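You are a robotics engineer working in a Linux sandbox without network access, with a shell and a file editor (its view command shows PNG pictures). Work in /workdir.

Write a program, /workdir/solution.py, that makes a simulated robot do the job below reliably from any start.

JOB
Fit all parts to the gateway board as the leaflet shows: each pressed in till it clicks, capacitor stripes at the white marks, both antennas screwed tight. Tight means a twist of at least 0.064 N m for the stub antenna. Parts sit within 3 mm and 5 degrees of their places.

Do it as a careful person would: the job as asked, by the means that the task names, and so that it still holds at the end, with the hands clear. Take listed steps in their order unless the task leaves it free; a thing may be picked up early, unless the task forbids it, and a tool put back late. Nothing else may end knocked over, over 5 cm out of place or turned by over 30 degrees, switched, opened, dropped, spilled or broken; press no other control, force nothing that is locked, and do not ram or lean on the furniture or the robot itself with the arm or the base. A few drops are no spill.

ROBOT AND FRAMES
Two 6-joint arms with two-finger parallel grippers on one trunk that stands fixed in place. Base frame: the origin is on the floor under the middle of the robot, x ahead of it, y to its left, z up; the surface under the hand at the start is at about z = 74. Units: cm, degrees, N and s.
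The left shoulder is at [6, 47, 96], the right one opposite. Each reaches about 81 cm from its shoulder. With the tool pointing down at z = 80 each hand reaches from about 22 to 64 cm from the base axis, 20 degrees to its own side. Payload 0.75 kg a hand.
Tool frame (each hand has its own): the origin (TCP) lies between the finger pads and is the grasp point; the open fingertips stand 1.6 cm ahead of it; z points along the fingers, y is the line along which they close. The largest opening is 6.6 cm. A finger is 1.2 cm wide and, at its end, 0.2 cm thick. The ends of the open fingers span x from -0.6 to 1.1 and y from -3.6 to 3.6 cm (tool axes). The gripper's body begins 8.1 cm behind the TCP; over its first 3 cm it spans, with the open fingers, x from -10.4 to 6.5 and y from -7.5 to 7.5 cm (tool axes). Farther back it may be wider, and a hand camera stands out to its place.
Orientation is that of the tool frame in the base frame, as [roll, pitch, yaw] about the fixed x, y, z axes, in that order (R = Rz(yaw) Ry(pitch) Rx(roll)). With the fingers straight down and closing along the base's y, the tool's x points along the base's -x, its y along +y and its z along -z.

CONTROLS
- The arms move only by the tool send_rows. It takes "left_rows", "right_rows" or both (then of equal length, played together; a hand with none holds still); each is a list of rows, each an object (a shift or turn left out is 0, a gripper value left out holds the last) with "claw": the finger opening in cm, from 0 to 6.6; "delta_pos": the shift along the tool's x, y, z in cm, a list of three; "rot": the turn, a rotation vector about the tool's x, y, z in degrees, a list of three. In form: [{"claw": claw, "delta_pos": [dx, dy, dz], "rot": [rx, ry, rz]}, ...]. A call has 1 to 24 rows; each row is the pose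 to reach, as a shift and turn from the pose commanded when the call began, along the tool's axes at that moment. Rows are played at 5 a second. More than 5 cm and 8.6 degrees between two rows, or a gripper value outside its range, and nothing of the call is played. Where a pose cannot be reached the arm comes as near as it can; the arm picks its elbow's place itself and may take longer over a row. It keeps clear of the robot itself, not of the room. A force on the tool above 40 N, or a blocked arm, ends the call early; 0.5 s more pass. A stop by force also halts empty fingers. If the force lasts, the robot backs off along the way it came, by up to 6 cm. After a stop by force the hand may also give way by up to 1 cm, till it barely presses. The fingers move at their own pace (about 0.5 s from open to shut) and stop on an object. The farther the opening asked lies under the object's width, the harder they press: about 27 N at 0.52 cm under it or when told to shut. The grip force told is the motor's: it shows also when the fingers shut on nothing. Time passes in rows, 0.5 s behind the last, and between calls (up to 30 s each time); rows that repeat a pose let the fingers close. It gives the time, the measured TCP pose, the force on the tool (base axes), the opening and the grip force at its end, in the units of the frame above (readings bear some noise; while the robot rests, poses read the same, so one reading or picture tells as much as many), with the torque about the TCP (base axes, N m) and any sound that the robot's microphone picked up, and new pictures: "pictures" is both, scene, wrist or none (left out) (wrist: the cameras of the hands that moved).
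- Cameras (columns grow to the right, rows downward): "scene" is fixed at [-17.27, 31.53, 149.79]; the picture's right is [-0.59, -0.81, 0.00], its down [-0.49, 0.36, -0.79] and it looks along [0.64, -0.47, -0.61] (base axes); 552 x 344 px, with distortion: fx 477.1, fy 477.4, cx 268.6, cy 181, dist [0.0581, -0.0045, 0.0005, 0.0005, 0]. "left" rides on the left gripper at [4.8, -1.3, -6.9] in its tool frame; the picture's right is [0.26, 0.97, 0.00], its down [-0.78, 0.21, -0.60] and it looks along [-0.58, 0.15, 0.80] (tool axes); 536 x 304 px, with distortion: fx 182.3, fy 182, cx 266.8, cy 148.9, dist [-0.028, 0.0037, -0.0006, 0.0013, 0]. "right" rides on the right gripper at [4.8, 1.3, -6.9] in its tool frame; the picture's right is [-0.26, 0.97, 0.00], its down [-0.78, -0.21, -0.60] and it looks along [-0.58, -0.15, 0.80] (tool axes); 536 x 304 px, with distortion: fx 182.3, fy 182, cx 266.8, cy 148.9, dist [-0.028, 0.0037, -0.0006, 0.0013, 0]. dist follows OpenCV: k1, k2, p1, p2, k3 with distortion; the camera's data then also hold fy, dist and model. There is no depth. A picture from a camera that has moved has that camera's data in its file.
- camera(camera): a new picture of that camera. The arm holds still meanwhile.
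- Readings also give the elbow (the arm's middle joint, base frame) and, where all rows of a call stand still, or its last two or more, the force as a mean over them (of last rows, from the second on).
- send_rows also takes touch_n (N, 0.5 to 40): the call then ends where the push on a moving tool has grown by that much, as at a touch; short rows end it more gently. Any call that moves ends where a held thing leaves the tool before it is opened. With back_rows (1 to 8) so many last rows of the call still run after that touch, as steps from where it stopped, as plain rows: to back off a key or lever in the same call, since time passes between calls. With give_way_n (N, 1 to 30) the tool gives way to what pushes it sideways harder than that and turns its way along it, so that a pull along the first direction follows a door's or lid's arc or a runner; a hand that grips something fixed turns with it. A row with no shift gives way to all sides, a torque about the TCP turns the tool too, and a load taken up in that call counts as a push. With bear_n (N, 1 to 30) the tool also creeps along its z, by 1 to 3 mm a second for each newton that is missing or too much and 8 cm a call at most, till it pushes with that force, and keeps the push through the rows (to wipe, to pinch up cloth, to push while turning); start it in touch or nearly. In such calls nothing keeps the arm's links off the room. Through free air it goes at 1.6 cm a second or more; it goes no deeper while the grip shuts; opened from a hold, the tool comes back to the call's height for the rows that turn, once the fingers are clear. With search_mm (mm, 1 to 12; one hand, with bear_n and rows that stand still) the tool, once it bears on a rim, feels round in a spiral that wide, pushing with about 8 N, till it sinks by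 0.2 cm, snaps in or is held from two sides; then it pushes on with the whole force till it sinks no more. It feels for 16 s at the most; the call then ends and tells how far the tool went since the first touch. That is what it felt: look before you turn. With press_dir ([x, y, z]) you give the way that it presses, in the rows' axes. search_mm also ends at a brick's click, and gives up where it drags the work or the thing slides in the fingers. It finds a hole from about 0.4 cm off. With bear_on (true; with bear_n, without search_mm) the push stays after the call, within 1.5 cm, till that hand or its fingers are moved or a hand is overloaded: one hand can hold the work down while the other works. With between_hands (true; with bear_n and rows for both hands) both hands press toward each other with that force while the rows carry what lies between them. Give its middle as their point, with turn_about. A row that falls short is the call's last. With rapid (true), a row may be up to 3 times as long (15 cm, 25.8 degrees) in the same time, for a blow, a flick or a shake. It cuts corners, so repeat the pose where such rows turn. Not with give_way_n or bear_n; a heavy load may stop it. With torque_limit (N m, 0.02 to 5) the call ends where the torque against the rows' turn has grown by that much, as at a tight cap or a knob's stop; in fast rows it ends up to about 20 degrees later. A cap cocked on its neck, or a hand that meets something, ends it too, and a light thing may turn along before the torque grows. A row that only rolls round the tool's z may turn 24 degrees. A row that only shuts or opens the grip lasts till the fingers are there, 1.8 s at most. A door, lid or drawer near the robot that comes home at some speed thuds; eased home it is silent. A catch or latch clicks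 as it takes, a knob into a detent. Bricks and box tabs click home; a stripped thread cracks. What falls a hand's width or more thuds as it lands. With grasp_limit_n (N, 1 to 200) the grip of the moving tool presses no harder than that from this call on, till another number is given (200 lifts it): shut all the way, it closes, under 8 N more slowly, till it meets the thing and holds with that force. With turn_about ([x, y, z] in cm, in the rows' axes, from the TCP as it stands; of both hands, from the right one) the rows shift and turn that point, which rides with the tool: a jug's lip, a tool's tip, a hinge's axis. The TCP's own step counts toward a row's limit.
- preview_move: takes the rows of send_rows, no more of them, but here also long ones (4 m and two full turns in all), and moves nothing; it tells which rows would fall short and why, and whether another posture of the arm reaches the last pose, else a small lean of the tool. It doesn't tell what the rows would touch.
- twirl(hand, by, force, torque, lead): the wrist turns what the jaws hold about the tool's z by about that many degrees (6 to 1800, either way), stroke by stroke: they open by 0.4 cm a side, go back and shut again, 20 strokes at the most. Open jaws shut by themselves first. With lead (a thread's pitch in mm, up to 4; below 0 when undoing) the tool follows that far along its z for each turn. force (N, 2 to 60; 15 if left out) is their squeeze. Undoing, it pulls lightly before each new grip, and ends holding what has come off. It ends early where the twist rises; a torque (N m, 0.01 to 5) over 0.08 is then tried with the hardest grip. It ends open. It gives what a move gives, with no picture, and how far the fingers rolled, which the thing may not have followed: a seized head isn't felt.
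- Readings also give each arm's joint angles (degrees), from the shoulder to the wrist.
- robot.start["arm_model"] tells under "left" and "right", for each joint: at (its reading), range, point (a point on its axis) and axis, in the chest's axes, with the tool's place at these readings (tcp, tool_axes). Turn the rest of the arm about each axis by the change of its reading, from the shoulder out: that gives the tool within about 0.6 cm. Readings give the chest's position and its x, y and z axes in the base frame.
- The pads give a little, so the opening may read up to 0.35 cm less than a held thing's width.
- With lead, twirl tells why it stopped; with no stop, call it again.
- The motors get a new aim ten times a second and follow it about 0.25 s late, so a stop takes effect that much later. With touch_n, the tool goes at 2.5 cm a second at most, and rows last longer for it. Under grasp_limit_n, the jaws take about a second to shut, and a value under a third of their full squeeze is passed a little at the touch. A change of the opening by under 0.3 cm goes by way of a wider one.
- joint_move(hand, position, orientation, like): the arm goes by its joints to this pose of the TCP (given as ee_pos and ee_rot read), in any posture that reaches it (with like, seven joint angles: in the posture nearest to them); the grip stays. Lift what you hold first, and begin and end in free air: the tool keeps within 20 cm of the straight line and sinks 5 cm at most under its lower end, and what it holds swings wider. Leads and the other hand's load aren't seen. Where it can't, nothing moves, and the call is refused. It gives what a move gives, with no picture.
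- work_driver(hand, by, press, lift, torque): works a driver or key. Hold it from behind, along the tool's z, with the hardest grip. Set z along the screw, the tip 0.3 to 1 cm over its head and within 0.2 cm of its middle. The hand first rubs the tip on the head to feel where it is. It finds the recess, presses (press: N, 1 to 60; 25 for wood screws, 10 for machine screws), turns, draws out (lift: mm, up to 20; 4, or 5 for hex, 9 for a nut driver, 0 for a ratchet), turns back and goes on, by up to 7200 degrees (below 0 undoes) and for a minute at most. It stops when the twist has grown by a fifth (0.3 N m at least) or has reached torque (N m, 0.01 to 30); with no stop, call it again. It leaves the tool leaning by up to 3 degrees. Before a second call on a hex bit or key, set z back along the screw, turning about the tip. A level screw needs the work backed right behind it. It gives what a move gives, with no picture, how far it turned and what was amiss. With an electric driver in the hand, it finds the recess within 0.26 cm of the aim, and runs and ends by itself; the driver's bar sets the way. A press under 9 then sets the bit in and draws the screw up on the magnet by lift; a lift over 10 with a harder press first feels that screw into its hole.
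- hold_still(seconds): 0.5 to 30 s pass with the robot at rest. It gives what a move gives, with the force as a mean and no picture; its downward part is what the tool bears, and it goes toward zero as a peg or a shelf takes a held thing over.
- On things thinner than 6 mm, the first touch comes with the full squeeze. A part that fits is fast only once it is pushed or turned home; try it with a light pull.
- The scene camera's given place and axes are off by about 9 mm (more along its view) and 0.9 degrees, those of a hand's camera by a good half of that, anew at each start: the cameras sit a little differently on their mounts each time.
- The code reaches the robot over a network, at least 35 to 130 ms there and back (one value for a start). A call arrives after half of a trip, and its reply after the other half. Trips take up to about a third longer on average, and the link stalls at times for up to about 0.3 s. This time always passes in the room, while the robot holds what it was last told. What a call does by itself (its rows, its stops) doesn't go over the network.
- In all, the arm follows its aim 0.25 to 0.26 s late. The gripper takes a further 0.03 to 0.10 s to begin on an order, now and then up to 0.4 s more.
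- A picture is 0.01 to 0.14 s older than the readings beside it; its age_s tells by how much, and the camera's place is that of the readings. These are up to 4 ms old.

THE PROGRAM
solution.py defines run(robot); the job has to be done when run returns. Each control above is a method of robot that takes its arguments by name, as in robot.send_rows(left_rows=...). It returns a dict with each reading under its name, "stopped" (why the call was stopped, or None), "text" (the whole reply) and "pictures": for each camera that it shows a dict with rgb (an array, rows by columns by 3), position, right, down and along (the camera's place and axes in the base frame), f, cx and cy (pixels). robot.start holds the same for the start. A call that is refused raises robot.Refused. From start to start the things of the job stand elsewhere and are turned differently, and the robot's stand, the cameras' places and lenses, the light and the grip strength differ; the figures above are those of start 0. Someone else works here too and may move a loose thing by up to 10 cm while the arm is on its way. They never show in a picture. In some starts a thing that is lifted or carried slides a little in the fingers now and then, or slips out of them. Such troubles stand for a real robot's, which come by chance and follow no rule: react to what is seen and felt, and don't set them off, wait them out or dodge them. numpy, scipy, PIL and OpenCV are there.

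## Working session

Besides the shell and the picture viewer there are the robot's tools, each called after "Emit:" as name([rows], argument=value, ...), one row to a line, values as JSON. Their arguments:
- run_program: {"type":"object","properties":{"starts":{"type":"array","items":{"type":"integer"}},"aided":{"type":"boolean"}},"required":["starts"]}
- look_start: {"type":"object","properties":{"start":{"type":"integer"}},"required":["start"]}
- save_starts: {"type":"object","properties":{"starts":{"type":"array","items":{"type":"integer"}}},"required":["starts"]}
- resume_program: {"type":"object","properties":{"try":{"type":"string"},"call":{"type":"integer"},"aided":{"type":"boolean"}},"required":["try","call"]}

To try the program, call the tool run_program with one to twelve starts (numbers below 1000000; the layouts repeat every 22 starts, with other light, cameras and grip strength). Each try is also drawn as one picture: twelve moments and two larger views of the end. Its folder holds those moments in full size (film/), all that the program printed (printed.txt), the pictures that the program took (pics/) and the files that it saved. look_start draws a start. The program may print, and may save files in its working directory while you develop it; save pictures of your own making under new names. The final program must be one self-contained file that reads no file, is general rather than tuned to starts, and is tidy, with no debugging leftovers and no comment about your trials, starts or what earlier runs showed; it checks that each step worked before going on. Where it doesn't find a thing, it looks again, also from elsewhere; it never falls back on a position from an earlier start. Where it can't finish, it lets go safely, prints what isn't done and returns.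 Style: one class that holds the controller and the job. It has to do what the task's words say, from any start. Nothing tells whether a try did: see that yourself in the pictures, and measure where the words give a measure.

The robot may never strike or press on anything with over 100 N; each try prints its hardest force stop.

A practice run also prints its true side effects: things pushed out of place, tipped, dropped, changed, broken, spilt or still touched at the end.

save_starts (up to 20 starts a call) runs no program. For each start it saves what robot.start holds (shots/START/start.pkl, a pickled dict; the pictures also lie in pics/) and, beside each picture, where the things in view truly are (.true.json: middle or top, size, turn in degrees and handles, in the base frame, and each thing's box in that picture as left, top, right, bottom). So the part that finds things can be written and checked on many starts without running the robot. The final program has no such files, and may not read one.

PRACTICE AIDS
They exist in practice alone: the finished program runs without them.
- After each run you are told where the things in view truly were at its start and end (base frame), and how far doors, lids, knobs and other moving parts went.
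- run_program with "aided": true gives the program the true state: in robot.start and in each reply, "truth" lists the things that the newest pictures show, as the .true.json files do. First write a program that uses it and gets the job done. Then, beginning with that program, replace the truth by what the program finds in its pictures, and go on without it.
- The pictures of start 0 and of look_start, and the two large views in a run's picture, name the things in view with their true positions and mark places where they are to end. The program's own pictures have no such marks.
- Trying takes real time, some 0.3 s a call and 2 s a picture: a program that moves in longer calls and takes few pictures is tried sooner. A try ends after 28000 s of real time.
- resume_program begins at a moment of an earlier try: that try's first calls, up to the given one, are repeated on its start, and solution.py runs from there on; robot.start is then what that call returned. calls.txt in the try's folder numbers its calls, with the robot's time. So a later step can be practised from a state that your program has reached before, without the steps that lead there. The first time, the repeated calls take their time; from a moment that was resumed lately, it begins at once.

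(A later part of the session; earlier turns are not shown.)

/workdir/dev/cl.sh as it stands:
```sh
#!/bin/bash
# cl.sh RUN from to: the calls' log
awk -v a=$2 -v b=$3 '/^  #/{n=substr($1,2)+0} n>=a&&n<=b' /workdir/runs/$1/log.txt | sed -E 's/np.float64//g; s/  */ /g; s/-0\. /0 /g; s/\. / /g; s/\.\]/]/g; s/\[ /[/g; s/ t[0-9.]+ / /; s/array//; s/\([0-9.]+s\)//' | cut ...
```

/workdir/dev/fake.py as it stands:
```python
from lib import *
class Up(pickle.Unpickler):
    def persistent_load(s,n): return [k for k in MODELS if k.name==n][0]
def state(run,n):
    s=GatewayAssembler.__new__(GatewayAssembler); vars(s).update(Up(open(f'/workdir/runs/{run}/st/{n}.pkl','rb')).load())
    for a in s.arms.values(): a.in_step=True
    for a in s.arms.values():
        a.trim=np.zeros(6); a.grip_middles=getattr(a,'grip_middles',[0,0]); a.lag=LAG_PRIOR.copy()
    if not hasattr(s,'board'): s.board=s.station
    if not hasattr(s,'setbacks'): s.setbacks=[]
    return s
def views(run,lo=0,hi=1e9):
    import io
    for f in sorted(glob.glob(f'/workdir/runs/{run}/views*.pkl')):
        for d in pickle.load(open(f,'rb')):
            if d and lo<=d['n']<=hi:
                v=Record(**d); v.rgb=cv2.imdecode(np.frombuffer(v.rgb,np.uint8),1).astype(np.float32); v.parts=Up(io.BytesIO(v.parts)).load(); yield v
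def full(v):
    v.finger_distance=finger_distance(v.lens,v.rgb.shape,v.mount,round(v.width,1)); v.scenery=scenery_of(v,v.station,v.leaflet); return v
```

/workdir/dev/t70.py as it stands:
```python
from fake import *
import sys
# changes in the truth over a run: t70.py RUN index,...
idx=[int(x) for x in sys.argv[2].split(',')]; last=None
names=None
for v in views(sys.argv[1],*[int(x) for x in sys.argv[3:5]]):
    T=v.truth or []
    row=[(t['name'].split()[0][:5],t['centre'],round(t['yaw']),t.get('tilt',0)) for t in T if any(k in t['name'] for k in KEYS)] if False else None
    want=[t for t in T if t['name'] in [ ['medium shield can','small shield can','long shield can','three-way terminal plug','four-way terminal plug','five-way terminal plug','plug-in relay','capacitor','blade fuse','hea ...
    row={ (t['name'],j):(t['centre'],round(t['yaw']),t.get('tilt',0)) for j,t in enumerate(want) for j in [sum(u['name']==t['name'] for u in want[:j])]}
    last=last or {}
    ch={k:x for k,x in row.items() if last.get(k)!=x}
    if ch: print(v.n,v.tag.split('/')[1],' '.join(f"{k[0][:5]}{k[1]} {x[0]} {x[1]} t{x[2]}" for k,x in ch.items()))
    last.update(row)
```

```bash
cd /workdir/dev; python t70.py 028_start23 0,1,2 150 700 | head -40; echo; python t70.py 028_start41 0,1,2 150 1300 | head -40
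```

```text
150 look_from mediu0 [32.5, -4.9, 74.6] -130 t0 small0 [53.8, -29.2, 77.2] -90 t0 long 0 [53.8, -35.2, 77.2] -90 t0
159 pick mediu0 [32.5, -5.0, 77.7] -130 t0
160 go_over mediu0 [53.8, -24.2, 78.7] -91 t1
161 sight_socket mediu0 [53.8, -24.1, 77.9] -90 t1
169 look_from mediu0 [53.8, -24.0, 77.2] -90 t0
315 look_from mediu0 [53.8, -24.0, 77.2] -91 t0
366 look_from mediu0 [53.8, -24.0, 77.2] -90 t0
440 insert mediu0 [53.8, -24.1, 77.4] -90 t1 small0 [53.8, -29.3, 77.5] -90 t1 long 0 [53.8, -35.3, 77.7] -90 t1
453 insert mediu0 [53.8, -24.4, 77.4] -90 t2 small0 [53.9, -29.6, 77.6] -90 t2 long 0 [53.9, -35.6, 77.8] -90 t2
465 insert mediu0 [53.8, -24.5, 77.4] -91 t2 small0 [53.7, -29.7, 77.6] -90 t2 long 0 [53.7, -35.7, 77.8] -91 t2
469 go_over mediu0 [53.8, -24.2, 77.4] -91 t1 small0 [53.8, -29.4, 77.4] -90 t1 long 0 [53.8, -35.4, 77.6] -91 t1
520 look_from mediu0 [53.8, -24.3, 77.4] -91 t1 small0 [53.8, -29.5, 77.4] -90 t1 long 0 [53.8, -35.5, 77.6] -91 t1
582 look_from mediu0 [53.8, -24.4, 77.4] -91 t1 small0 [53.8, -29.6, 77.4] -90 t1 long 0 [53.8, -35.6, 77.6] -91 t1
647 look_from mediu0 [53.8, -24.5, 77.4] -91 t1 small0 [53.8, -29.7, 77.4] -90 t1 long 0 [53.8, -35.7, 77.6] -91 t1
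667 insert mediu0 [53.8, -24.7, 77.7] -93 t0 small0 [53.6, -29.9, 77.7] -92 t0 long 0 [53.3, -35.9, 77.7] -93 t0
677 look_from mediu0 [53.7, -24.8, 77.7] -93 t0 small0 [53.4, -30.0, 77.7] -92 t0 long 0 [53.2, -36.0, 77.7] -93 t0

162 go_over mediu0 [53.8, -24.0, 77.2] -91 t0 small0 [53.8, -29.2, 77.2] -180 t0 long 0 [53.7, -34.8, 77.4] 90 t6
171 pick long 0 [53.7, -35.2, 80.4] 91 t5
172 go_over long 0 [53.7, -35.1, 79.0] 89 t5
173 sight_socket long 0 [53.7, -35.2, 78.2] 89 t5
187 look_from long 0 [53.8, -35.2, 77.2] 89 t0
739 insert mediu0 [53.7, -23.8, 77.9] -90 t2 small0 [53.7, -29.0, 77.7] -179 t2 long 0 [53.8, -35.0, 77.5] 90 t2
752 look_from mediu0 [53.8, -23.5, 77.6] -91 t1 small0 [53.8, -28.7, 77.5] -180 t1 long 0 [53.8, -34.7, 77.4] 89 t1
877 stands_in long 0 [53.8, -34.7, 77.4] 90 t1
933 stands_in long 0 [53.8, -34.7, 77.4] 89 t1
1017 insert long 0 [53.8, -34.7, 77.4] 90 t1
1041 stands_in long 0 [53.8, -34.7, 77.4] 89 t1
1196 look_from mediu0 [53.8, -23.6, 77.6] -91 t1 small0 [53.8, -28.8, 77.5] -180 t1 long 0 [53.8, -34.8, 77.4] 89 t1
1223 look_from mediu0 [53.8, -23.5, 77.6] -91 t1 small0 [53.8, -28.7, 77.5] -180 t1 long 0 [53.8, -34.7, 77.4] 89 t1
```

```bash
cd /workdir; cat src/b_model.py | sed -n 95,296p
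```

```text
# Where in the tool's frame the hand camera has a free sight, between the open fingers.
SIGHT = {"right": unit(np.array([-0.42, -0.11, 1])), "left": unit(np.array([-0.42, 0.11, 1]))}
# Tool orientations to choose from: a lean in any direction, and any spin about the tool's own axis.
ATTITUDES = np.array([about(EZ, heading) @ about(EY, lean) @ about(EZ, spin - heading) @ DOWN
                      for lean in (0, 12, 24, 36, 48) for heading in range(0, 360 if lean else 1, 30)
                      for spin in range(0, 360, 30)])


def skin(body, spacing):
    """Points spread over a body's surface, its corners among them."""
    points = [body.vertices, along_lines(body.lines, spacing / 2)[0]]
    for a, b, c in body.triangles:
        n = int(2 * max(np.linalg.norm(b - a), np.linalg.norm(c - a)) / spacing) + 1
        s, t = np.mgrid[0:n + 1, 0:n + 1].reshape(2, -1) / n
        points.append((a + np.outer(s, b - a) + np.outer(t, c - a))[s + t <= 1])
    points = np.concatenate(points)
    first = np.unique(np.floor(points / spacing), axis=0, return_index=True)[1]
    return points[np.union1d(first, np.arange(len(body.vertices)))]


def finger_skin():
    fine = skin(FINGERS[0][0], 0.35)
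    coarse = np.r_[skin(FINGERS[0][0], 0.8), skin(FINGERS[1][0], 1.3)]
    return np.r_[fine[fine[:, 2] > 0], coarse[coarse[:, 2] <= 0]]


FINGER_SKIN = finger_skin()
BODY_SKIN = np.r_[skin(BRACKET, 1.8), skin(RAIL, 1.8)]
CAMERA_SKIN = skin(block(1.8, 1.8, (-1.9, 0)), 1.0)


def hand_skin(mount, width):
    """Points on the hand in the tool's frame, and the room that each should keep beyond the fingertips' own."""
    finger = FINGER_SKIN + width / 2 * EY
    points = np.r_[finger, finger @ MIRROR, BODY_SKIN, apply(mount, CAMERA_SKIN)]
    return points, np.clip(0.07 * (0.5 - points[:, 2]), 0, 0.6)


def placed(body, place):
    """A body at a pose, as an obstacle: its face planes and its bounding box."""
    normals, corners = body.planes[:, :3] @ place[:3, :3].T, apply(place, body.vertices)
    return Record(normals=normals.astype(np.float32), low=corners.min(0), high=corners.max(0),
                  heights=(body.planes[:, 3] - normals @ place[:3, 3]).astype(np.float32), body=body, place=place)


def clearance(tools, points, margins, obstacles, limit=2.0):
    """For each tool pose, the least distance (up to the limit) of the points from the table and the obstacles."""
    tools = tools.astype(np.float32)
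    spots = tools[:, :3, :3] @ points.T.astype(np.float32) + tools[:, :3, 3:]
    room = np.minimum((spots[:, 2] - TABLE_HEIGHT - margins).min(1), limit)
    reach = limit + margins.max()
    low, high = spots.min(2) - reach, spots.max(2) + reach
    for obstacle in obstacles:
        close = np.nonzero((low < obstacle.high).all(1) & (high > obstacle.low).all(1))[0]
        if len(close):
            mine = spots[close]
            near = ((mine > (obstacle.low - reach).astype(np.float32)[:, None])
                    & (mine < (obstacle.high + reach).astype(np.float32)[:, None])).all(1)
            owner, index = np.nonzero(near)
            distance = (obstacle.normals @ mine[owner, :, index].T + obstacle.heights[:, None]).max(0)
            np.minimum.at(room, close[owner], distance - margins[index])
    return room


def forward(hand, q):
    """The tool's pose at these joint angles."""
    upper = about(EZ, q[..., 0]) @ about(EY, q[..., 1])
    fore = upper @ about(EY, q[..., 2])
    wrist = fore @ about(EX, q[..., 3]) @ about(EY, q[..., 4]) @ about(EX, q[..., 5])
    tip = SHOULDER[hand] + UPPER_ARM * upper[..., 0] + FOREARM * fore[..., 0] + HAND_LENGTH * wrist[..., 0]
    return pose(tip, wrist @ TOOL_AXES)


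def base_pose(hand, step):
    """The transform that shifts a whole arm and turns it about its shoulder."""
    return nudged(pose(SHOULDER[hand]), step) @ pose(-SHOULDER[hand])


def wrapped(degrees):
    return (degrees + 180) % 360 - 180


def postures(hand, tool):
    """The two sets of joint angles (wrist bent down, wrist bent up) for a tool pose; NaN beyond reach."""
    wrist = tool[..., :3, 3] - HAND_LENGTH * tool[..., :3, 2] - SHOULDER[hand]
    cosine = ((wrist ** 2).sum(-1) - UPPER_ARM ** 2 - FOREARM ** 2) / (2 * UPPER_ARM * FOREARM)
    elbow = np.arccos(np.where(np.abs(cosine) <= 1, cosine, np.nan))
    lift = (-np.arctan2(wrist[..., 2], np.hypot(wrist[..., 0], wrist[..., 1]))
            - np.arctan2(FOREARM * np.sin(elbow), UPPER_ARM + FOREARM * cosine))
    swing = np.arctan2(wrist[..., 1], wrist[..., 0])
    fore = about(EZ, np.degrees(swing)) @ about(EY, np.degrees(lift + elbow))
    m = np.swapaxes(fore, -1, -2) @ tool[..., :3, :3] @ TOOL_AXES.T
    q = np.degrees(np.stack([swing, lift, elbow, np.arctan2(m[..., 1, 0], -m[..., 2, 0]),
                             np.arccos(np.clip(m[..., 0, 0], -1, 1)), np.arctan2(m[..., 0, 1], m[..., 0, 2])], -1))
    return np.stack([q, wrapped(q * [1, 1, 1, 1, -1, 1] + [0, 0, 0, 180, 0, 180])], -2)


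def joints_near(hand, tool, like):
    """The joint angles for a tool pose that continue the given ones."""
    both = like + wrapped(postures(hand, tool) - like)
    return both[np.argmin(np.abs(both - like).sum(1))]


def joint_room(q):
    """How many degrees the joints keep from their ends, from a straight wrist and from the robot's body; negative if unusable."""
    angles = np.radians(np.stack([q[..., 1], q[..., 1] + q[..., 2]], -1))
    ahead = np.cos(angles) @ (UPPER_ARM, FOREARM) * np.cos(np.radians(q[..., 0]))
    body = 4 * (ahead - 0.7 * np.sin(angles) @ (UPPER_ARM, FOREARM) - 5.8)
    room = np.minimum(np.minimum(q - JOINT_LOW, JOINT_HIGH - q).min(-1), np.minimum(np.abs(q[..., 4]) - 10, body))
    return np.nan_to_num(room, nan=-90)


def joint_steps(hand, a, b):
    """Joint readings from a (left out) to b, each no more than a row from the last."""
    tools = forward(hand, np.linspace(a, b, 21))
    shifts, turns = np.linalg.norm(difference(tools[1:], tools[:-1]).reshape(-1, 2, 3), axis=2).max(0) * 20
    return list(np.linspace(a, b, int(max(shifts / 4.2, turns / 7.8, np.abs(b - a).max() / 11)) + 2)[1:])


def lag_terms(q, direction):
    """Per joint: 1, a measure of the weight's lever on it, and its direction of travel, and the product of these."""
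    lift, slope = np.radians([q[1], q[1] + q[2]])
    hand = forward("right", q * [0, 1, 1, 1, 1, 1])[:3, 2]
    fore = np.cos(slope) + 0.3 * hand[0]
    roll = np.radians(q[3])
    lever = [0, 0.65 * np.cos(lift) + 0.55 * fore, fore, -hand[1] * np.cos(slope),
             hand[0] * np.cos(roll) + hand[1] * np.sin(roll) * np.sin(slope), 0]
    return np.stack([np.ones(6), lever, direction, np.abs(lever) * direction], 1)


def fingers_at(tool, width):
    return [(body, tool @ pose(side * width / 2 * EY)) for body, side in FINGERS]


# ---------------------------------------------------------------- the station
# Its frame: origin in the middle of the board's surface, x away from the robot, y to the left.

TABLE_LEVEL, TRAY_LEVEL = -2.6, -2.12
BOARD = block(17.0, 28.0, (-0.16, 0))
CARRIER = [block(18.4, 29.4, (TABLE_LEVEL, -0.02)), block(19.0, 32.0, (TABLE_LEVEL, -2.0))]
TRAYS = [block((-7.62, 10.62), y, (TABLE_LEVEL, TRAY_LEVEL)) for y in ((18.1, 44.9), (-44.9, -18.1))]
# The trays' pockets: middle, extent in x and y, height.
POCKETS = [block((x - a / 2, x + a / 2), (y - b / 2, y + b / 2), (TRAY_LEVEL, TRAY_LEVEL + h)) for x, y, a, b, h in (
    (7.5, -21.3, 2.4, 1.0, 0.75), (7.5, -28.1, 2.2, 1.1, 0.65), (1.5, -21.3, 1.6, 3.0, 1.0),
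    (1.5, -34.9, 1.75, 4.5, 1.0), (1.5, -41.7, 1.1, 3.75, 0.85), (-4.5, -21.3, 2.2, 1.1, 0.65),
    (-4.5, -41.7, 2.5, 1.9, 0.85), (7.5, 28.1, 1.75, 3.8, 1.0), (1.5, 28.1, 1.1, 3.75, 0.85),
    (1.5, 21.3, 2.5, 1.9, 0.85), (-4.5, 28.1, 2.4, 1.0, 0.75), (-4.5, 41.7, 2.5, 1.9, 0.85))]
WALLS = [block((46, 60), 200, (TABLE_LEVEL, 90)), block(200, (-80, -64), (TABLE_LEVEL, 90))]
# The leaflet's easel, in a frame at the middle of its foot.
LEAFLET = solid([(x, y, z) for x, z in ((0, 0), (15.4, 25.2), (22, 0)) for y in (-21.05, 21.05)])
LEAFLET_MARGIN = solid([(x, y, z) for x, z in ((-0.3, 0), (15, 25.2), (23, 0)) for y in (-22.5, 22.5)])
# Printed frames round the sockets: x from, x to, y from, y to.
PRINTED_FRAMES = (
    (5.256, 6.631, 11.203, 12.593), (4.226, 7.243, 4.048, 7.869), (4.317, 7.133, -0.625, 2.212),
    (4.411, 7.040, -7.672, -2.636), (5.229, 6.607, -12.594, -11.190), (-1.719, 1.739, 10.570, 13.063),
    (-1.720, 1.738, 7.194, 9.685), (-1.374, 1.377, 1.494, 6.052), (-1.376, 1.374, -3.870, 0.686),
    (-1.086, 1.075, -8.625, -4.854), (-1.085, 1.072, -13.191, -9.401), (-6.796, -4.625, 10.096, 12.946),
    (-6.801, -4.624, 5.646, 9.262), (-6.795, -4.625, 0.511, 4.864), (-6.696, -4.338, -2.183, -0.990),
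    (-6.698, -4.349, -4.736, -3.568), (-6.851, -4.198, -7.935, -5.941), (-6.850, -4.201, -10.496, -8.518),
    (-6.853, -4.197, -13.079, -11.090))
# Sockets: middle, extent in x and y, height.
SOCKETS = {
    "SH1": ((5.75, 5.97), (2.45, 3.2), 0.6), "SH2": ((5.75, 0.79), (2.27, 2.27), 0.6),
    "SH3": ((5.75, -5.16), (2.06, 4.41), 0.6), "U1": ((0, 3.8), (0.6, 4.0), 1.0), "U2": ((0, -1.6), (0.6, 4.0), 1.0),
    "F1": ((-5.57, -1.6), (2.15, 0.8), 0.85), "F2": ((-5.57, -4.2), (2.15, 0.8), 0.85),
    "J1": ((-5.79, 11.6), (1.32, 2.57), 1.0), "J2": ((-5.79, 7.5), (1.32, 3.34), 1.0),
    "J3": ((-5.79, 2.7), (1.32, 4.1), 1.0), "K1": ((-5.57, -7.0), (2.35, 1.55), 1.0),
    "K2": ((-5.57, -9.6), (2.35, 1.55), 1.0), "K3": ((-5.57, -12.2), (2.35, 1.55), 1.0),
    "C1": ((0, 11.9), (1.4, 0.4), 0.05), "C2": ((0, 8.5), (1.4, 0.4), 0.05),
    "M1": ((0, -6.8), (0.85, 3.5), 0.9), "M2": ((0, -11.37), (0.85, 3.5), 0.9),
    "ANT1": ((5.93, 11.9), (1.0, 1.0), 1.2), "ANT2": ((5.93, -11.9), (1.0, 1.0), 1.2)}
FIXTURES = [block((x - a / 2, x + a / 2), (y - b / 2, y + b / 2), (0, h)) for (x, y), (a, b), h in SOCKETS.values()]
# The plugs' headers have a wall at the back, of this height.
HEADER_WALL = 1.6
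FIXTURES += [block((x + 0.5, x + a / 2), (y - b / 2 + 0.1, y + b / 2 - 0.1), (0, HEADER_WALL))
             for (x, y), (a, b), _ in map(SOCKETS.get, ("J1", "J2", "J3"))]
CHIPS = [block(2.0, (y - 1.0, y + 1.0), (0, 0.3)) for (_, y), _, _ in map(SOCKETS.get, ("U1", "U2"))]
BOARD_SPACE = block(18.4, 29.4, (0, 1.5))
HEADERS = block((-6.5, -5.1), (0.6, 12.9), (0, HEADER_WALL))


def frame_lines(x0, x1, y0, y1):
    corners = np.array([(x0, y0, 0), (x1, y0, 0), (x1, y1, 0), (x0, y1, 0)])
    return np.stack([corners, np.roll(corners, -1, 0)], 1)


PRINT_POINTS = along_lines(np.concatenate([frame_lines(*f) for f in PRINTED_FRAMES]), 0.4)
RIM_POINTS = along_lines(frame_lines(-8.5, 8.5, -14, 14), 0.6)


def grid(xs, ys, z):
    return np.array([(x, y, z) for x in xs for y in ys], float)


def tray_rims(eye):
    """Points on the trays' top edges that stand out against the mat from this point, and their directions."""
    lines = []
    for tray in TRAYS:
        (x0, y0, _), (x1, y1, _) = tray.vertices.min(0), tray.vertices.max(0)
        side_seen = np.array([eye[1] < y0, eye[0] > x1, eye[1] > y1, eye[0] < x0])
        lines.append(frame_lines(x0, x1, y0, y1)[~side_seen] + TRAY_LEVEL * EZ)
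    return along_lines(np.concatenate(lines), 1.0)
```

```bash
cd /workdir/dev; ./cl.sh 028_start23 404 468 190
```

```text
 #404 creep/line_up r* [-5.48 -9.65 1.3 ] rv [-0.4 -0.3 -0.2] F [-1 -1 -2] w 2.26 28.7 
 #405 dip/touch_down r* [-5.61 -9.58 1.06] rv [0.1 0.4 -0.6] F [-4 0 10] w 2.26 29.4 
 #406 bear/feel_in r* [-5.62 -9.58 1.07] rv [0.3 0.5 -0.7] F [0 -1 9] w 2.26 29.3 
 #407 bear/feel_in r* [-5.62 -9.57 1.06] rv [0.4 0.6 -1 ] F [1 0 12] w 2.26 29.7 
 #408 bear/feel_in r* [-5.62 -9.56 1.05] rv [0.5 0.7 -1.2] F [1 0 17] w 2.26 29.8 
FEEL_IN relay False off [0.01 0.07 0.93 0.66 0.74 -1.25] depth 0.82 
 #409 dip/hop r* [-5.45 -9.59 1.38] rv [0.4 0.2 -1.3] F [4 -2 -6] w 2.26 29.9 
 #410 rest/insert r* [-5.37 -9.62 1.36] rv [0.2 0.1 -1.4] F [4 -1 -2] w 2.26 29.4 
 #411 creep/line_up r* [-5.53 -9.78 1.24] rv [-0.2 -0.1 -0.5] F [2 0 -2] w 2.26 29.5 
 #412 dip/touch_down r* [-5.55 -9.82 1.06] rv [-0.3 -0.2 -0.5] F [-3 -1 8] w 2.26 28.9 
 #413 bear/feel_in r* [-5.55 -9.8 1.05] rv [-0.1 -0.1 -0.8] F [5 -1 6] w 2.26 29.3 
 #414 bear/feel_in r* [-5.56 -9.79 1.04] rv [0.2 0 -1.2] F [3 -2 13] w 2.26 29.2 
 #415 bear/feel_in r* [-5.57 -9.78 1.03] rv [0.6 0 -1.5] F [4 -1 15] w 2.26 28.6 
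FEEL_IN relay False off [0.06 -0.15 0.91 0.84 0.13 -1.57] depth 0.82 
 #416 dip/hop r* [-5.52 -9.78 1.22] rv [0.6 -0.2 -1.3] F [-1 1 -6] w 2.26 29.0 
 #417 rest/insert r* [-5.4 -9.83 1.31] rv [0.4 -0.5 -1.5] F [-2 0 -1] w 2.26 29.4 
 #418 creep/line_up r* [-5.46 -9.78 1.36] rv [0.6 -0.8 -0.7] F [1 0 -2] w 2.26 29.5 
 #419 creep/line_up r* [-5.54 -9.65 1.46] rv [1 -1 -0.1] F [2 -1 -1] w 2.26 29.1 
 #420 creep/line_up r* [-5.58 -9.66 1.46] rv [1 -0.6 -0.5] F [-4 0 -0] w 2.26 29.6 
 #421 creep/line_up r* [-5.56 -9.68 1.45] rv [1 -0.6 -0.5] F [0 -2 -1] w 2.26 29.5 
 #422 dip/touch_down r* [-5.68 -9.72 1.07] rv [1.3 0 -0.9] F [-6 1 9] w 2.26 29.5 
 #423 bear/feel_in r* [-5.68 -9.72 1.07] rv [1.4 0 -1.1] F [2 -2 8] w 2.26 28.7 
 #424 bear/feel_in r* [-5.68 -9.74 1.06] rv [1.6 0.1 -1.6] F [3 -2 13] w 2.26 29.1 
 #425 bear/feel_in r* [-5.65 -9.75 1.04] rv [2 0 -1.9] F [0 0 17] w 2.25 28.9 
FEEL_IN relay False off [-0.02 -0.12 0.92 2.15 0.13 -1.89] depth 0.82 
 #426 dip/hop r* [-5.59 -9.77 1.22] rv [1.8 -0.2 -1.8] F [2 0 -6] w 2.27 29.6 
 #427 dip/hop r* [-5.43 -9.84 1.41] rv [1.7 -0.7 -1.9] F [2 -1 -5] w 2.27 29.2 
 #428 rest/insert r* [-5.43 -9.86 1.41] rv [1.6 -0.7 -1.8] F [-2 1 0] w 2.27 28.9 
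 #429 creep/line_up r* [-5.42 -9.55 1.41] rv [-0.3 -0.1 -0.2] F [-3 0 -6] w 2.27 29.3 
 #430 creep/line_up r* [-5.29 -9.51 1.43] rv [-0.2 -0.5 -0.2] F [7 0 -2] w 2.27 29.3 
 #431 creep/line_up r* [-5.48 -9.48 1.47] rv [-0.1 -0.1 0 ] F [-1 1 -2] w 2.27 29.4 
 #432 dip/touch_down r* [-5.67 -9.44 1.07] rv [0.2 0.6 -0.2] F [-5 -1 8] w 2.27 28.8 
 #433 bear/feel_in r* [-5.66 -9.44 1.07] rv [0.2 0.6 -0.2] F [3 -2 8] w 2.27 29.2 
 #434 bear/feel_in r* [-5.68 -9.32 0.93] rv [0.4 0.4 -0.2] F [2 0 11] w 2.27 29.0 
 #435 bear/feel_in r* [-5.59 -9.31 0.8 ] rv [0.5 0.2 -0.4] F [2 0 16] w 2.27 29.4 
 #436 bear/feel_in r* [-5.57 -9.33 0.65] rv [0.5 0.2 -0.5] F [4 -2 22] w 2.27 28.9 
FEEL_IN relay False off [0.07 0.3 0.53 0.74 0.3 -0.54] depth 0.82 
 #437 dip/hop r* [-5.53 -9.32 0.94] rv [0.3 -0.3 0.1] F [5 -1 -10] w 2.24 29.5 
 #438 dip/hop r* [-5.55 -9.32 1.09] rv [0.2 -0.6 0.5] F [3 0 -9] w 2.24 29.2 
 #439 dip/hop r* [-5.48 -9.35 1.28] rv [0 -1 0.6] F [8 -2 -9] w 2.24 29.5 
 #440 rest/insert r* [-5.5 -9.4 1.25] rv [-0.2 -1 0.7] F [0 0 -2] w 2.24 29.0 
 #441 creep/line_up r* [-5.51 -9.46 1.12] rv [-0.8 -0.7 0.2] F [-1 -2 0] w 2.28 29.1 
 #442 creep/line_up r* [-5.51 -9.46 1.12] rv [-1.2 -0.4 0 ] F [5 0 -4] w 2.23 29.1 
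 #443 creep/line_up r* [-5.51 -9.47 1.12] rv [-1.3 -0.5 0 ] F [3 -1 -4] w 2.23 29.2 
 #444 creep/line_up r* [-5.5 -9.47 1.12] rv [-1.4 -0.5 0 ] F [5 -1 -4] w 2.23 29.6 
 #445 dip/touch_down r* [-5.5 -9.47 1.11] rv [-1.3 -0.5 -0.3] F [-5 0 11] w 2.23 30.0 
 #446 bear/feel_in r* [-5.5 -9.48 1.11] rv [-1.3 -0.5 -0.4] F [2 -2 10] w 2.23 29.3 
 #447 bear/feel_in r* [-5.5 -9.48 1.1 ] rv [-1.2 -0.4 -0.8] F [2 -1 15] w 2.23 29.5 
 #448 bear/feel_in r* [-5.49 -9.48 1.08] rv [-1.3 -0.4 -1.1] F [2 -2 19] w 2.23 29.5 
FEEL_IN relay False off [0.15 0.16 0.96 -1.1 -0.32 -1.13] depth 0.82 
 #449 dip/hop r* [-5.51 -9.46 1.11] rv [-1.6 -0.6 -0.9] F [8 -2 -10] w 2.23 29.0 
 #450 dip/hop r* [-5.51 -9.5 1.14] rv [-1.8 -0.8 -0.8] F [5 -1 -10] w 2.23 29.0 
 #451 dip/hop r* [-5.45 -9.59 1.26] rv [-2.3 -1.3 -0.6] F [8 -2 -9] w 2.23 29.3 
 #452 dip/hop r* [-5.42 -9.75 1.44] rv [-2.8 -1.7 -0.3] F [5 -2 -8] w 2.23 29.6 
 #453 rest/insert r* [-5.41 -9.78 1.4 ] rv [-3 -1.8 -0.1] F [2 -1 -1] w 2.23 29.1 
 #454 creep/line_up r* [-5.64 -9.76 1.2 ] rv [-3.1 -1 -0.4] F [-3 1 1] w 2.23 29.0 
 #455 creep/line_up r* [-5.63 -9.76 1.18] rv [-2.9 -0.8 -0.6] F [-4 1 2] w 2.23 29.2 
 #456 creep/line_up r* [-5.63 -9.76 1.17] rv [-2.7 -0.8 -0.7] F [-4 1 3] w 2.23 29.2 
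 #457 creep/line_up r* [-5.64 -9.76 1.18] rv [-2.5 -0.7 -0.4] F [-3 1 2] w 2.23 29.3 
 #458 dip/touch_down r* [-5.62 -9.78 1.13] rv [-2.1 -0.6 -0.8] F [-4 -1 11] w 2.23 30.3 
 #459 bear/feel_in r* [-5.62 -9.77 1.14] rv [-1.8 -0.5 -0.9] F [0 0 5] w 2.23 29.8 
 #460 bear/feel_in r* [-5.63 -9.77 1.13] rv [-1.2 -0.2 -1.3] F [2 0 10] w 2.23 29.1 
 #461 bear/feel_in r* [-5.62 -9.78 1.12] rv [-0.6 0 -1.7] F [3 -1 16] w 2.23 28.8 
FEEL_IN relay False off [0.02 -0.15 1 -0.37 0.11 -1.74] depth 0.82 
 #462 dip/hop r* [-5.64 -9.77 1.22] rv [-0.6 -0.1 -1.4] F [5 1 -9] w 2.23 28.5 
 #463 dip/hop r* [-5.65 -9.76 1.25] rv [-0.6 -0.1 -1.3] F [5 0 -9] w 2.23 28.9 
 #464 dip/hop r* [-5.66 -9.76 1.4 ] rv [-0.6 -0.3 -1.1] F [4 -2 -9] w 2.23 29.7 
 #465 rest/insert r* [-5.69 -9.77 1.42] rv [-0.7 -0.4 -1 ] F [-3 1 -2] w 2.23 29.1 
TROUBLE the relay does not go into K2
 #466 rest/recover r* [-5.71 -9.74 1.47] rv [-0.6 -0.4 -0.9] F [-5 1 -0] w 2.23 29.2 
 #467 lift/recover r* [-5.81 -9.8 3.76] rv [-0.9 -0.2 -1 ] F [0 0 -9] w 2.23 29.3 
 #468 travel/go_over r* [-3.28 1.71 10.15] rv [0.9 -6.7 -66.4] F [7 3 -4] w 2.28 30.0 
```

```bash
cd /workdir/dev; ./cl.sh 028_start41 712 752 190
```

```text
 #712 creep/line_up r [-14.37 1.29 0.24] z [-0.06 -0.71 -0.7 ] F [2 2 -1] w 3.57 0.1 
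 #713 creep/line_up r [-14.47 1.11 0.41] z [-0.06 -0.71 -0.7 ] F [-2 -3 1] w 3.57 0.1 
 #714 creep/pick r [-14.38 1.16 -0.7 ] z [-0.06 -0.71 -0.7 ] F [-3 -3 4] w 3.57 0.2 
 #715 rest/pick r [-14.38 1.15 -0.7 ] z [-0.05 -0.71 -0.7 ] F [1 1 -0] w 2.01 23.6 
 #716 lift/pick r* [-15.24 -2.69 1.29] rv [-35.7 97.9 90.2] F [6 6 -7] w 2.01 22.9 
REFIT 1 [0.03 0 0.04 -2.13 0.18 2.16] 0.7962111866922118
 #717 travel/go_over r* [-4.96 3.23 8.02] rv [40.5 -55.4 -92.3] F [-8 -7 2] w 2.01 23.3 
 #718 travel/go_over r* [0.03 8.53 1.04] rv [-0.3 -0.1 0.2] F [1 0 4] w 2.01 23.1 
REFIT 1 [0 0 0 0 0 0] 0.7962111866922118
 #719 creep/sight_socket r* [-0.05 8.43 0.3 ] rv [-0.6 0.2 0.2] F [-5 -4 5] w 2.01 23.1 
REFIT 1 [0 0 0 0 0 0] 0.7962111866922118
SIGHT_SOCKET seat [0.01 8.54 -0.55] fix [0.01 0.04 0 ] part-seat [-0.06 -0.11 0.85 -0.61 0.09 0.12] 
 #720 creep/line_up r* [0.14 8.79 0.24] rv [0.3 -0.3 0.4] F [3 5 -2] w 2.01 23.1 
 #721 creep/line_up r* [0.1 8.65 0.28] rv [0 -0.2 0.3] F [2 2 -3] w 2.01 23.4 
 #722 dip/touch_down r* [0.06 8.52 0.07] rv [-0.4 -0.1 0.3] F [-3 -4 6] w 2.01 23.3 
 #723 bear/feel_in r* [0.06 8.51 0.06] rv [-0.6 -0.1 0.3] F [0 1 7] w 2.01 23.4 
 #724 bear/feel_in r* [-0.02 8.44 -0.16] rv [-1 0 0.7] F [0 1 11] w 2.01 23.3 
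 #725 bear/feel_in r* [0.05 8.37 -0.45] rv [-1.3 -0.1 1.1] F [4 3 12] w 2.01 23.6 
FEEL_IN capacitor True off [0.05 -0.18 0.09 -1.34 -0.16 1.08] depth 0.60 
 #726 creep/press_home r* [0.06 8.37 -0.44] rv [-1.2 -0.2 1.1] F [2 1 2] w 2.01 23.3 
 #727 bear/press_home r* [0.06 8.37 -0.45] rv [-1.3 -0.2 1.2] F [2 2 8] w 2.01 23.1 
 #728 bear/press_home r* [0.08 8.37 -0.56] rv [-1.6 -0.3 1.5] F [0 0 15] w 2.01 23.0 
 #729 bear/press_home r* [0.1 8.35 -0.58] rv [-1.7 -0.4 1.5] F [-1 -3 19] w 2.01 23.3 
 #730 bear/press_home r* [0.11 8.33 -0.59] rv [-1.8 -0.4 1.5] F [-2 -2 23] w 2.01 22.8 
 #731 bear/press_home r* [0.13 8.32 -0.59] rv [-1.8 -0.6 1.4] F [2 3 29] w 2.01 23.2 
 #732 bear/press_home r* [0.16 8.31 -0.61] rv [-1.8 -0.7 1.4] F [1 -1 32] w 2.01 23.4 
 #733 bear/press_home r* [0.14 8.3 -0.59] rv [-1.8 -0.9 1.3] F [5 6 5] w 2.01 22.8 
PRESS_HOME capacitor False off [0.13 -0.24 -0.04 -1.77 -0.96 1.3 ] 
 #734 rest/stands_in r* [0.13 8.32 -0.57] rv [-1.7 -0.9 1.4] F [6 7 -4] w 2.01 23.3 
REFIT 1 [0 0 0 0 0 -0] 0.7962111866922118
STANDS_IN False 
 #735 dip/hop r* [0.17 8.41 -0.05] rv [-1 -1.1 1 ] F [5 6 -10] w 2.03 23.7 
 #736 dip/hop r* [0.06 8.47 0.02] rv [-0.7 -1 0.6] F [4 6 -9] w 2.03 24.0 
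 #737 dip/hop r* [0.05 8.5 0.2 ] rv [-0.5 -1 0.5] F [4 3 -9] w 2.03 23.2 
 #738 dip/hop r* [-0.01 8.48 0.3 ] rv [-0.3 -0.8 0.4] F [3 3 -10] w 2.03 23.7 
 #739 rest/insert r* [-0.01 8.48 0.3 ] rv [-0.3 -0.8 0.3] F [0 1 -1] w 2.03 23.2 
 #740 creep/line_up r* [0.03 8.63 0.16] rv [0.3 -0.5 0.5] F [2 2 -2] w 2.03 23.5 
 #741 creep/line_up r* [0.03 8.64 0.15] rv [0.3 -0.5 0.6] F [3 3 -3] w 2.03 23.3 
 #742 creep/line_up r* [0.02 8.64 0.14] rv [0.3 -0.5 0.5] F [3 1 -4] w 2.03 23.5 
 #743 creep/line_up r* [-0.01 8.65 0.1 ] rv [0.3 -0.2 0.7] F [1 0 -3] w 2.03 23.2 
 #744 dip/touch_down r* [0.02 8.62 -0.08] rv [0.2 -0.2 0.7] F [-2 -4 5] w 2.03 23.6 
 #745 bear/feel_in r* [0.02 8.62 -0.08] rv [0.1 -0.1 0.9] F [3 2 6] w 2.03 23.2 
 #746 bear/feel_in r* [0.04 8.59 -0.2 ] rv [0 -0.2 1 ] F [3 2 11] w 2.03 23.5 
 #747 bear/feel_in r* [0.06 8.6 -0.24] rv [0.1 -0.3 1.1] F [1 0 17] w 2.03 23.8 heard: snap
FEEL_IN capacitor True off [0.05 0.06 0.31 0.04 -0.34 1.01] depth 0.60 
 #748 bear/press_home r* [0.05 8.6 -0.23] rv [0.1 -0.3 1.1] F [1 1 5] w 2.0 23.5 
PRESS_HOME capacitor True off [0.04 0.06 0.32 0.04 -0.34 1.01] 
 #749 let_go/insert r [-0.75 9.17 3.86] z [0.53 -0.47 -0.71] F [-2 -2 1] w 2.82 0.1 
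 #750 lift/let_go r [-0.7 9.25 7.38] z [0.53 -0.47 -0.71] F [-1 -2 -6] w 2.82 0.1 
CHECKPOINT 750 purple radio card [64.4 -10.1 74.5] up[-1 0 -0.01] m0.96 cpu 274
 #751 travel/look_from r [13.95 19.78 0.63] z [0.58 -0.01 -0.81] F [-15 -12 4] w 2.82 0.1 
 #752 rest/look_from r [13.97 19.73 0.64] z [0.59 -0.01 -0.81] F [7 6 -3] w 6.58 0.1 
```

```bash
cd /workdir; sed -n 60,203p src/c_see.py; cat src/n_calibrate.py
```

```text
def measure_mount(view, start, rng):
    """The camera's pose on the hand, from the outlines of the open fingers."""
    points, directions = along_lines(FINGER_EDGES, 0.25)
    points = points + view.width / 2 * EY
    points, directions = np.r_[points, points @ MIRROR], np.r_[directions, -directions @ MIRROR]
    light = view.rgb.max(2)
    spread = (0.6, 0.6, 0.6, 0.5, 0.5, 0.5)

    def finder(reach):
        def find(camera):
            back = inverse(camera)
            pixels, normals = line_normals(view.lens, apply(back, points), directions @ back[:3, :3].T)
            errors, rise = find_steps(light, pixels, normals, reach)
            dark = sample(light, pixels + (errors - 2.5)[:, None] * normals) < 125
            return points, normals, errors, (rise > 35) & dark & in_picture(light, pixels, 6)
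        return find

    guess = search_camera(view.lens, start, spread, [(points, directions, np.clip((130 - light) / 50, 0, 1))],
                          (7, 2.5), rng)
    fit = fit_camera(view.lens, guess, start, spread, [(finder(r), r / 10) for r in (8, 5, 3, 2)])
    return fit if fit.found > 0.65 * fit.tried else None


def greenness(rgb):
    """1 where a pixel has the board's green, 0 where it is not green at all."""
    return np.clip(((rgb[..., 1] - np.maximum(rgb[..., 0], rgb[..., 2])) / (rgb[..., 1] + 20) - 0.03) / 0.15, 0, 1)


def pinkness(rgb):
    return np.clip(((np.minimum(rgb[..., 0], 1.15 * rgb[..., 2]) - rgb[..., 1]) / (rgb[..., 0] + 20) + 0.06) / 0.16, 0, 1)


def blueness(rgb):
    return np.clip(((rgb[..., 2] - rgb[..., 0]) / (rgb[..., 2] + 20) - 0.08) / 0.15, 0, 1)


def balance(mat):
    """The gains that give the mat its usual colour."""
    return (np.array([125.0, 165.0, 200.0]) / mat).astype(np.float32)


def find_pattern(view, start, spread, pattern, rng):
    """The level pose near the start at which each group of points falls on its colour."""
    maps = [cv2.GaussianBlur(colour(view.rgb), (0, 0), 1.0) for _, colour, _ in pattern]

    def places(steps):
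        return nudged(start, np.insert(steps, [2, 2, 2], 0, axis=-1))

    def score(steps):
        local = inverse(view.camera) @ places(steps)
        total = -0.003 * ((steps / spread) ** 2).sum(1)
        for image, (points, _, weight) in zip(maps, pattern):
            pixels = project(view.lens, apply(local, points))
            total += weight * np.where(in_picture(image, pixels), sample(image, pixels), 0.3).mean(1)
        return total

    step, value = best_of(score, np.array(spread, float), 12, 500, rng)
    return places(step), value


def find_station(view, rng):
    """Roughly where the green board lies between its two pink trays."""
    sides = np.array([[-1], [1]])
    trays = grid(np.linspace(-7, 10, 6), (sides * np.linspace(18.6, 44.7, 7)).ravel(), TRAY_LEVEL)
    board = grid(np.linspace(-8, 8, 6), np.linspace(-13.5, 13.5, 7), 0)
    pattern = [(trays, pinkness, 0.7), (board, greenness, 0.3)]
    return find_pattern(view, pose([50, -20, TABLE_HEIGHT - TABLE_LEVEL]), (8, 18, 4), pattern, rng)


def find_leaflet(view, station, rng):
    """Where the leaflet's foot cuts the blue mat off."""
    heights = np.array([1.0, 3.0, 5.0])[:, None] * unit(np.array([15.4, 0, 25.2]))
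    sheet = np.concatenate([heights + y * EY for y in (-20.2, 20.2)] + [heights[0] + grid([0], range(-18, 19, 4), 0)])
    mat = np.concatenate([heights + y * EY for y in (-22, 22)] + [grid([-0.9], range(-18, 19, 4), 0)])
    pattern = [(mat, blueness, 1.0), (sheet, blueness, -1.0)]
    return find_pattern(view, station @ pose([20, 0, TABLE_LEVEL]), (3, 9, 4), pattern, rng)


def measure_board(view, start, spread, blockers, rng):
    """The camera's pose in the station's frame, from the board's rim and the frames printed on it."""
    green, pink = greenness(view.rgb), pinkness(view.rgb)
    white = cv2.GaussianBlur(np.log(view.rgb.sum(2) + 60), (0, 0), 0.5)

    def visible(camera, lines, bodies, margin):
        back = inverse(camera)
        local = apply(back, lines[0])
        pixels, normals = line_normals(view.lens, local, lines[1] @ back[:3, :3].T)
        keep = in_picture(green, pixels, 5) & (local[:, 2] > 2)
        keep &= sample(view.finger_distance, pixels) > margin + 1
        points, pixels, normals = lines[0][keep], pixels[keep], normals[keep]
        for side in (-1, 1):
            rays = sight_lines(view.lens, np.r_[pixels + 2 * side * normals, [[0, 0]]])[:-1] @ camera[:3, :3].T
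            keep = np.isinf(nearest_entry(bodies, camera[:3, 3], rays))
            points, pixels, normals = points[keep], pixels[keep], normals[keep]
        return points, pixels, normals

    def rim(image, lines, reach):
        def find(camera):
            points, pixels, normals = visible(camera, lines, blockers, reach / 2)
            errors, rise = find_steps(image, pixels, normals, reach)
            return points, normals, errors, rise > 0.25
        return find

    def frames(reach):
        def find(camera):
            points, pixels, normals = visible(camera, PRINT_POINTS, blockers, 2)
            offsets = np.arange(-reach, reach + 0.01, 0.5)
            middle, left, right = (across(white, pixels, normals, offsets + k) for k in (0, -1.7, 1.7))
            errors, ridge = peak(middle - (left + right) / 2 - 0.3 * np.abs(left - right), offsets)
            return points, normals, errors, ridge > 0.03
        return find

    camera, stages = start, [(frames(2.5), 0.5), (frames(2), 0.3), (frames(1.5), 0.25)]
    if spread[0] > 0.2:
        rims = [(green, RIM_POINTS), (pink, tray_rims(start[:3, 3]))]
        shapes = [(points, -directions, np.where(view.finger_distance > 0, image, 0.5).astype(np.float32))
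                  for image, (points, directions) in rims]
        camera = search_camera(view.lens, start, spread, shapes, (10, 3) if spread[0] > 0.5 else (3,), rng)
        stages = [(joined(*(rim(*r, reach) for r in rims)), reach / 6) for reach in (6, 3)] + [
            (joined(frames(reach), rim(*rims[1], 2.5)), sigma) for reach, sigma in ((3, 0.7), (2, 0.4), (1.5, 0.3))]
    return fit_camera(view.lens, camera, start, spread, stages)


def finger_distance(lens, shape, mount, width):
    """For each pixel, how many pixels it lies from the fingers."""
    v, u = np.mgrid[0:shape[0]:2, 0:shape[1]:2]
    rays = sight_lines(lens, np.stack([u, v], -1) + 0.5) @ mount[:3, :3].T
    free = np.isinf(nearest_entry(fingers_at(np.eye(4), width), mount[:3, 3], rays)).reshape(u.shape)
    distance = cv2.distanceTransform(free.astype(np.uint8), cv2.DIST_L2, 5)
    return cv2.resize(np.maximum(2 * distance - 1, 0), shape[1::-1])


def shows(view, points, margin):
    """Which points lie in the picture, that many pixels from its border and from the fingers."""
    local = apply(inverse(view.camera), points)
    pixels = project(view.lens, local)
    return (local[..., 2] > 1) & in_picture(view.rgb, pixels, margin) & (sample(view.finger_distance, pixels) > margin)


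def weight_root(information, floor):
    """The matrix that weighs a measured pose, allowing for a least uncertainty."""
    covariance = np.linalg.inv(information + 1e-6 * np.eye(6)) + np.diag(np.square(floor))
    return np.linalg.cholesky(np.linalg.inv(covariance)).T

    # ------------------------------------------------------------ pictures and calibration

    def view_of(self, hand):
        """The hand camera's picture in the last reply."""
        arm, picture = self.arms[hand], self.reply["pictures"][hand]
        view = Record(hand=hand, rgb=picture["rgb"].astype(np.float32), lens=lens_of(picture), q=arm.q.copy(),
                      width=arm.width)
        self.place_view(view)
        return view

    def place_view(self, view):
        """Gives a view its camera pose and finger mask by the present calibration."""
        arm = self.arms[view.hand]
        view.tool = self.tool_at(view.hand, view.q)
        view.camera = view.tool @ arm.mount
        key = (round(view.width, 1), len(arm.mount_fits))
        if key not in arm.masks:
            arm.masks[key] = finger_distance(view.lens, view.rgb.shape, arm.mount, key[0])
        view.finger_distance = arm.masks[key]
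        view.gains = (MAT_COLOUR / np.median(arm.mat_colours or [MAT_COLOUR], 0)).astype(np.float32)
        view.scenery = scenery_of(view, self.station, self.leaflet)
        bench = view.rgb[::4, ::4][(view.scenery[::4, ::4] == 0) & (view.finger_distance[::4, ::4] > 5)]
        mat = bench[(bench[:, 2] > 1.15 * bench[:, 0]) & (bench[:, 1] > 1.05 * bench[:, 0])]
        if len(mat) > 500:
            arm.mat_colours.append(np.median(mat, 0) / np.median(mat[:, 1]))

    def viewpoint(self, hands, target, distances, dislike, ignore=None):
        """The hand and joint readings that best show a point; dislike rates sight lines and joint readings."""
        options = []
        for hand in hands:
            arm = self.arms[hand]
            for rank, distance in enumerate(distances):
                tools = pose(target - ATTITUDES @ (arm.mount[:3, 3] + distance * SIGHT[hand]), ATTITUDES)
                q, room = self.posture(hand, tools)
                tools, q, room = tools[room > 0], q[room > 0], room[room > 0]
                cost = (dislike(tools[:, :3, :3] @ SIGHT[hand], q) + 8 * rank + 0.04 * np.abs(q - arm.q).sum(1)
                        + np.maximum(8 - room, 0))
                options += zip(cost, [hand] * len(q), q, tools)
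        options.sort(key=lambda option: option[0])
        obstacles = self.obstacles()
        screens = [(o.body, o.place) for o in self.obstacles(ignore) if 0.1 < (o.normals @ target + o.heights).max() < 8]
        for _, hand, q, tool in options[:250]:
            eye = (tool @ self.arms[hand].mount)[:3, 3]
            if (clearance(tool[None], *self.hand_points(hand, OPEN), obstacles, 1.2)[0] >= 1.2
                    and nearest_entry(screens, eye, (target - eye)[None])[0] > 0.97):
                return hand, q
        raise Trouble("no hand can look there")

    def look_from(self, hand, q):
        self.use(hand)
        view = self.travel(hand, q, look=self.arms[hand].claw == OPEN)
        return view or self.rest(hand, OPEN, look=True)

    def scene_view(self):
        picture = self.robot.camera(camera="scene")["pictures"]["scene"]
        axes = np.c_[picture["right"], picture["down"], picture["along"]]
        return Record(rgb=picture["rgb"].astype(np.float32), lens=lens_of(picture),
                      camera=pose(picture["position"], axes))

    def locate_station(self):
        """Finds the board, its trays and the leaflet roughly, with the arms out of the way."""
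        for hand in HANDS:
            self.swing(hand, PARKED)
        view = self.scene_view()
        self.station, value = max((find_station(view, self.rng) for _ in range(2)), key=lambda found: found[1])
        if value < 0.55:
            raise Trouble("the board is not in sight")
        mat = apply(inverse(view.camera) @ self.station, grid((-12, 13), range(-44, 45, 4), TABLE_LEVEL))
        view.rgb *= balance(np.median(sample(view.rgb, project(view.lens, mat)), 0))
        self.leaflet = max((find_leaflet(view, self.station, self.rng) for _ in range(2)), key=lambda f: f[1])[0]

    def calibrate_arm(self, hand, targets):
        """Looks at the station in many postures of the wrist, and fits the arm's model to what it sees."""
        arm = self.arms[hand]
        tried = [np.full(6, 999.0)]

        def dislike(sights, q):
            apart = np.linalg.norm((q[:, None] - tried) * [1, 1, 1, 1, 1, 0.4], axis=2).min(1)
            return np.maximum(slant(sights) - (40 if arm.board_fits else 20), 0) - 0.5 * np.minimum(apart, 80)

        for target in targets:
            known = len(arm.board_fits)
            distances = (17, 21, 25, 30, 36) if known > 1 else (26, 31, 36)
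            _, q = self.viewpoint([hand], apply(self.station, target), distances, dislike)
            tried.append(q)
            view = self.look_from(hand, q)
            if len(arm.mount_fits) < 2:
                self.learn_mount(view)
            spread = (2, 2, 1, 3, 3, 4) if known == 0 else (1, 1, 0.7, 2, 2, 2.5) if known < 3 else (0.3,) * 3 + (0.7,) * 3
            self.learn_board(view, spread)
        if len(arm.board_fits) < 3 or not arm.mount_fits:
            raise Trouble("the %s arm could not be calibrated" % hand)

    def sweep(self, spots, distance):
        """Takes pictures from this distance until all these spots of the bench have been seen."""
        views = []
        spots = spots[np.argsort(spots[:, 1] + 0.3 * spots[:, 0])]
        while len(spots):
            near = np.linalg.norm((spots - spots[0]) * [1, 0.6, 1], axis=1) < 0.55 * distance
            spin = self.rng.uniform(0, 6, 2)

            def dislike(sights, q):
                return 0.6 * np.abs(slant(sights) - 20) + sights[:, :2] @ spin

            try:
                view = self.look_from(*self.viewpoint(HANDS, spots[near].mean(0), distance + np.array([0, 4, 8]), dislike))
            except (Trouble, self.robot.Refused):
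                spots = spots[~near]
                continue
            views.append(view)
            rays = spots - view.camera[:3, 3]
            covered = shows(view, spots, 14) & (slant(unit(rays)) < 52) & (np.linalg.norm(rays, axis=1) < 1.5 * distance)
            spots = spots[~covered] if covered[near].any() else spots[~near]
        return views

    def bench_spots(self):
        """A grid over the part of the bench where loose things can lie."""
        local = grid(np.arange(-36, 25, 3), np.arange(-57, 58, 3), TABLE_LEVEL + 1)
        spots = apply(self.station, local[(np.abs(local[:, :2]) > (8, 13)).any(1)])
        behind = apply(inverse(self.leaflet), spots)
        return spots[(spots[:, 0] > 21) & ((behind[:, 0] < -1) | (np.abs(behind[:, 1]) > 23))]

    def learn_mount(self, view):
        """Uses the fingers' outlines in a picture for the calibration."""
        arm = self.arms[view.hand]
        fit = measure_mount(view, MOUNT[view.hand], self.rng)
        if fit:
            arm.mount_fits.append(Record(camera=fit.camera, weight=weight_root(fit.information, (0.1,) * 3 + (0.2,) * 3)))
            self.calibrate()
        return fit

    def learn_board(self, view, spread):
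        """Uses the board's print in a picture for the calibration; tells whether it was recognised."""
        self.place_view(view)
        back = inverse(self.station)
        fit = measure_board(view, back @ view.camera, spread, self.board_blockers(), self.rng)
        if fit.found < 50 or fit.found < 0.6 * fit.tried:
            return False
        self.arms[view.hand].board_fits.append(
            Record(q=view.q, camera=fit.camera, weight=weight_root(fit.information, (0.03,) * 3 + (0.08,) * 3)))
        self.calibrate()
        self.place_view(view)
        return True

    def board_blockers(self):
        back = inverse(self.station)
        near = [(part.kind.hull, back @ self.place_of(part)) for part in self.parts]
        return [(body, np.eye(4)) for body in FIXTURES] + [b for b in near if (np.abs(b[1][:2, 3]) < (14, 20)).all()]

    def calibrate(self):
        """Fits the station's place and each arm's joint offsets, base and camera mount to all measurements."""
        def unpack(x):
            station = nudged(self.station, np.insert(x[..., :3], [2, 2, 2], 0, axis=-1))
            return station, {hand: (p[..., :6], base_pose(hand, p[..., 6:12]), nudged(MOUNT[hand], p[..., 12:]))
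                             for hand, p in zip(HANDS, (x[..., 3:21], x[..., 21:]))}

        def errors(x):
            station, arms = unpack(x)
            parts = [x[:, :3] / 30, x[:, 3:] / np.tile(CALIBRATION_SPREAD, 2)]
            for hand, (offsets, base, mount) in arms.items():
                parts += [difference(mount, fit.camera) @ fit.weight.T for fit in self.arms[hand].mount_fits]
                parts += [difference(inverse(station) @ base @ forward(hand, fit.q + offsets) @ mount, fit.camera)
                          @ fit.weight.T for fit in self.arms[hand].board_fits]
            return np.hstack(parts)

        x = least_errors(errors, np.r_[np.zeros(3), self.calibration], 5)
        station, arms = unpack(x)
        self.leaflet = station @ inverse(self.station) @ self.leaflet
        self.station, self.calibration = station, x[3:]
        for hand, arm in self.arms.items():
            arm.offsets, arm.base, arm.mount = arms[hand]
```

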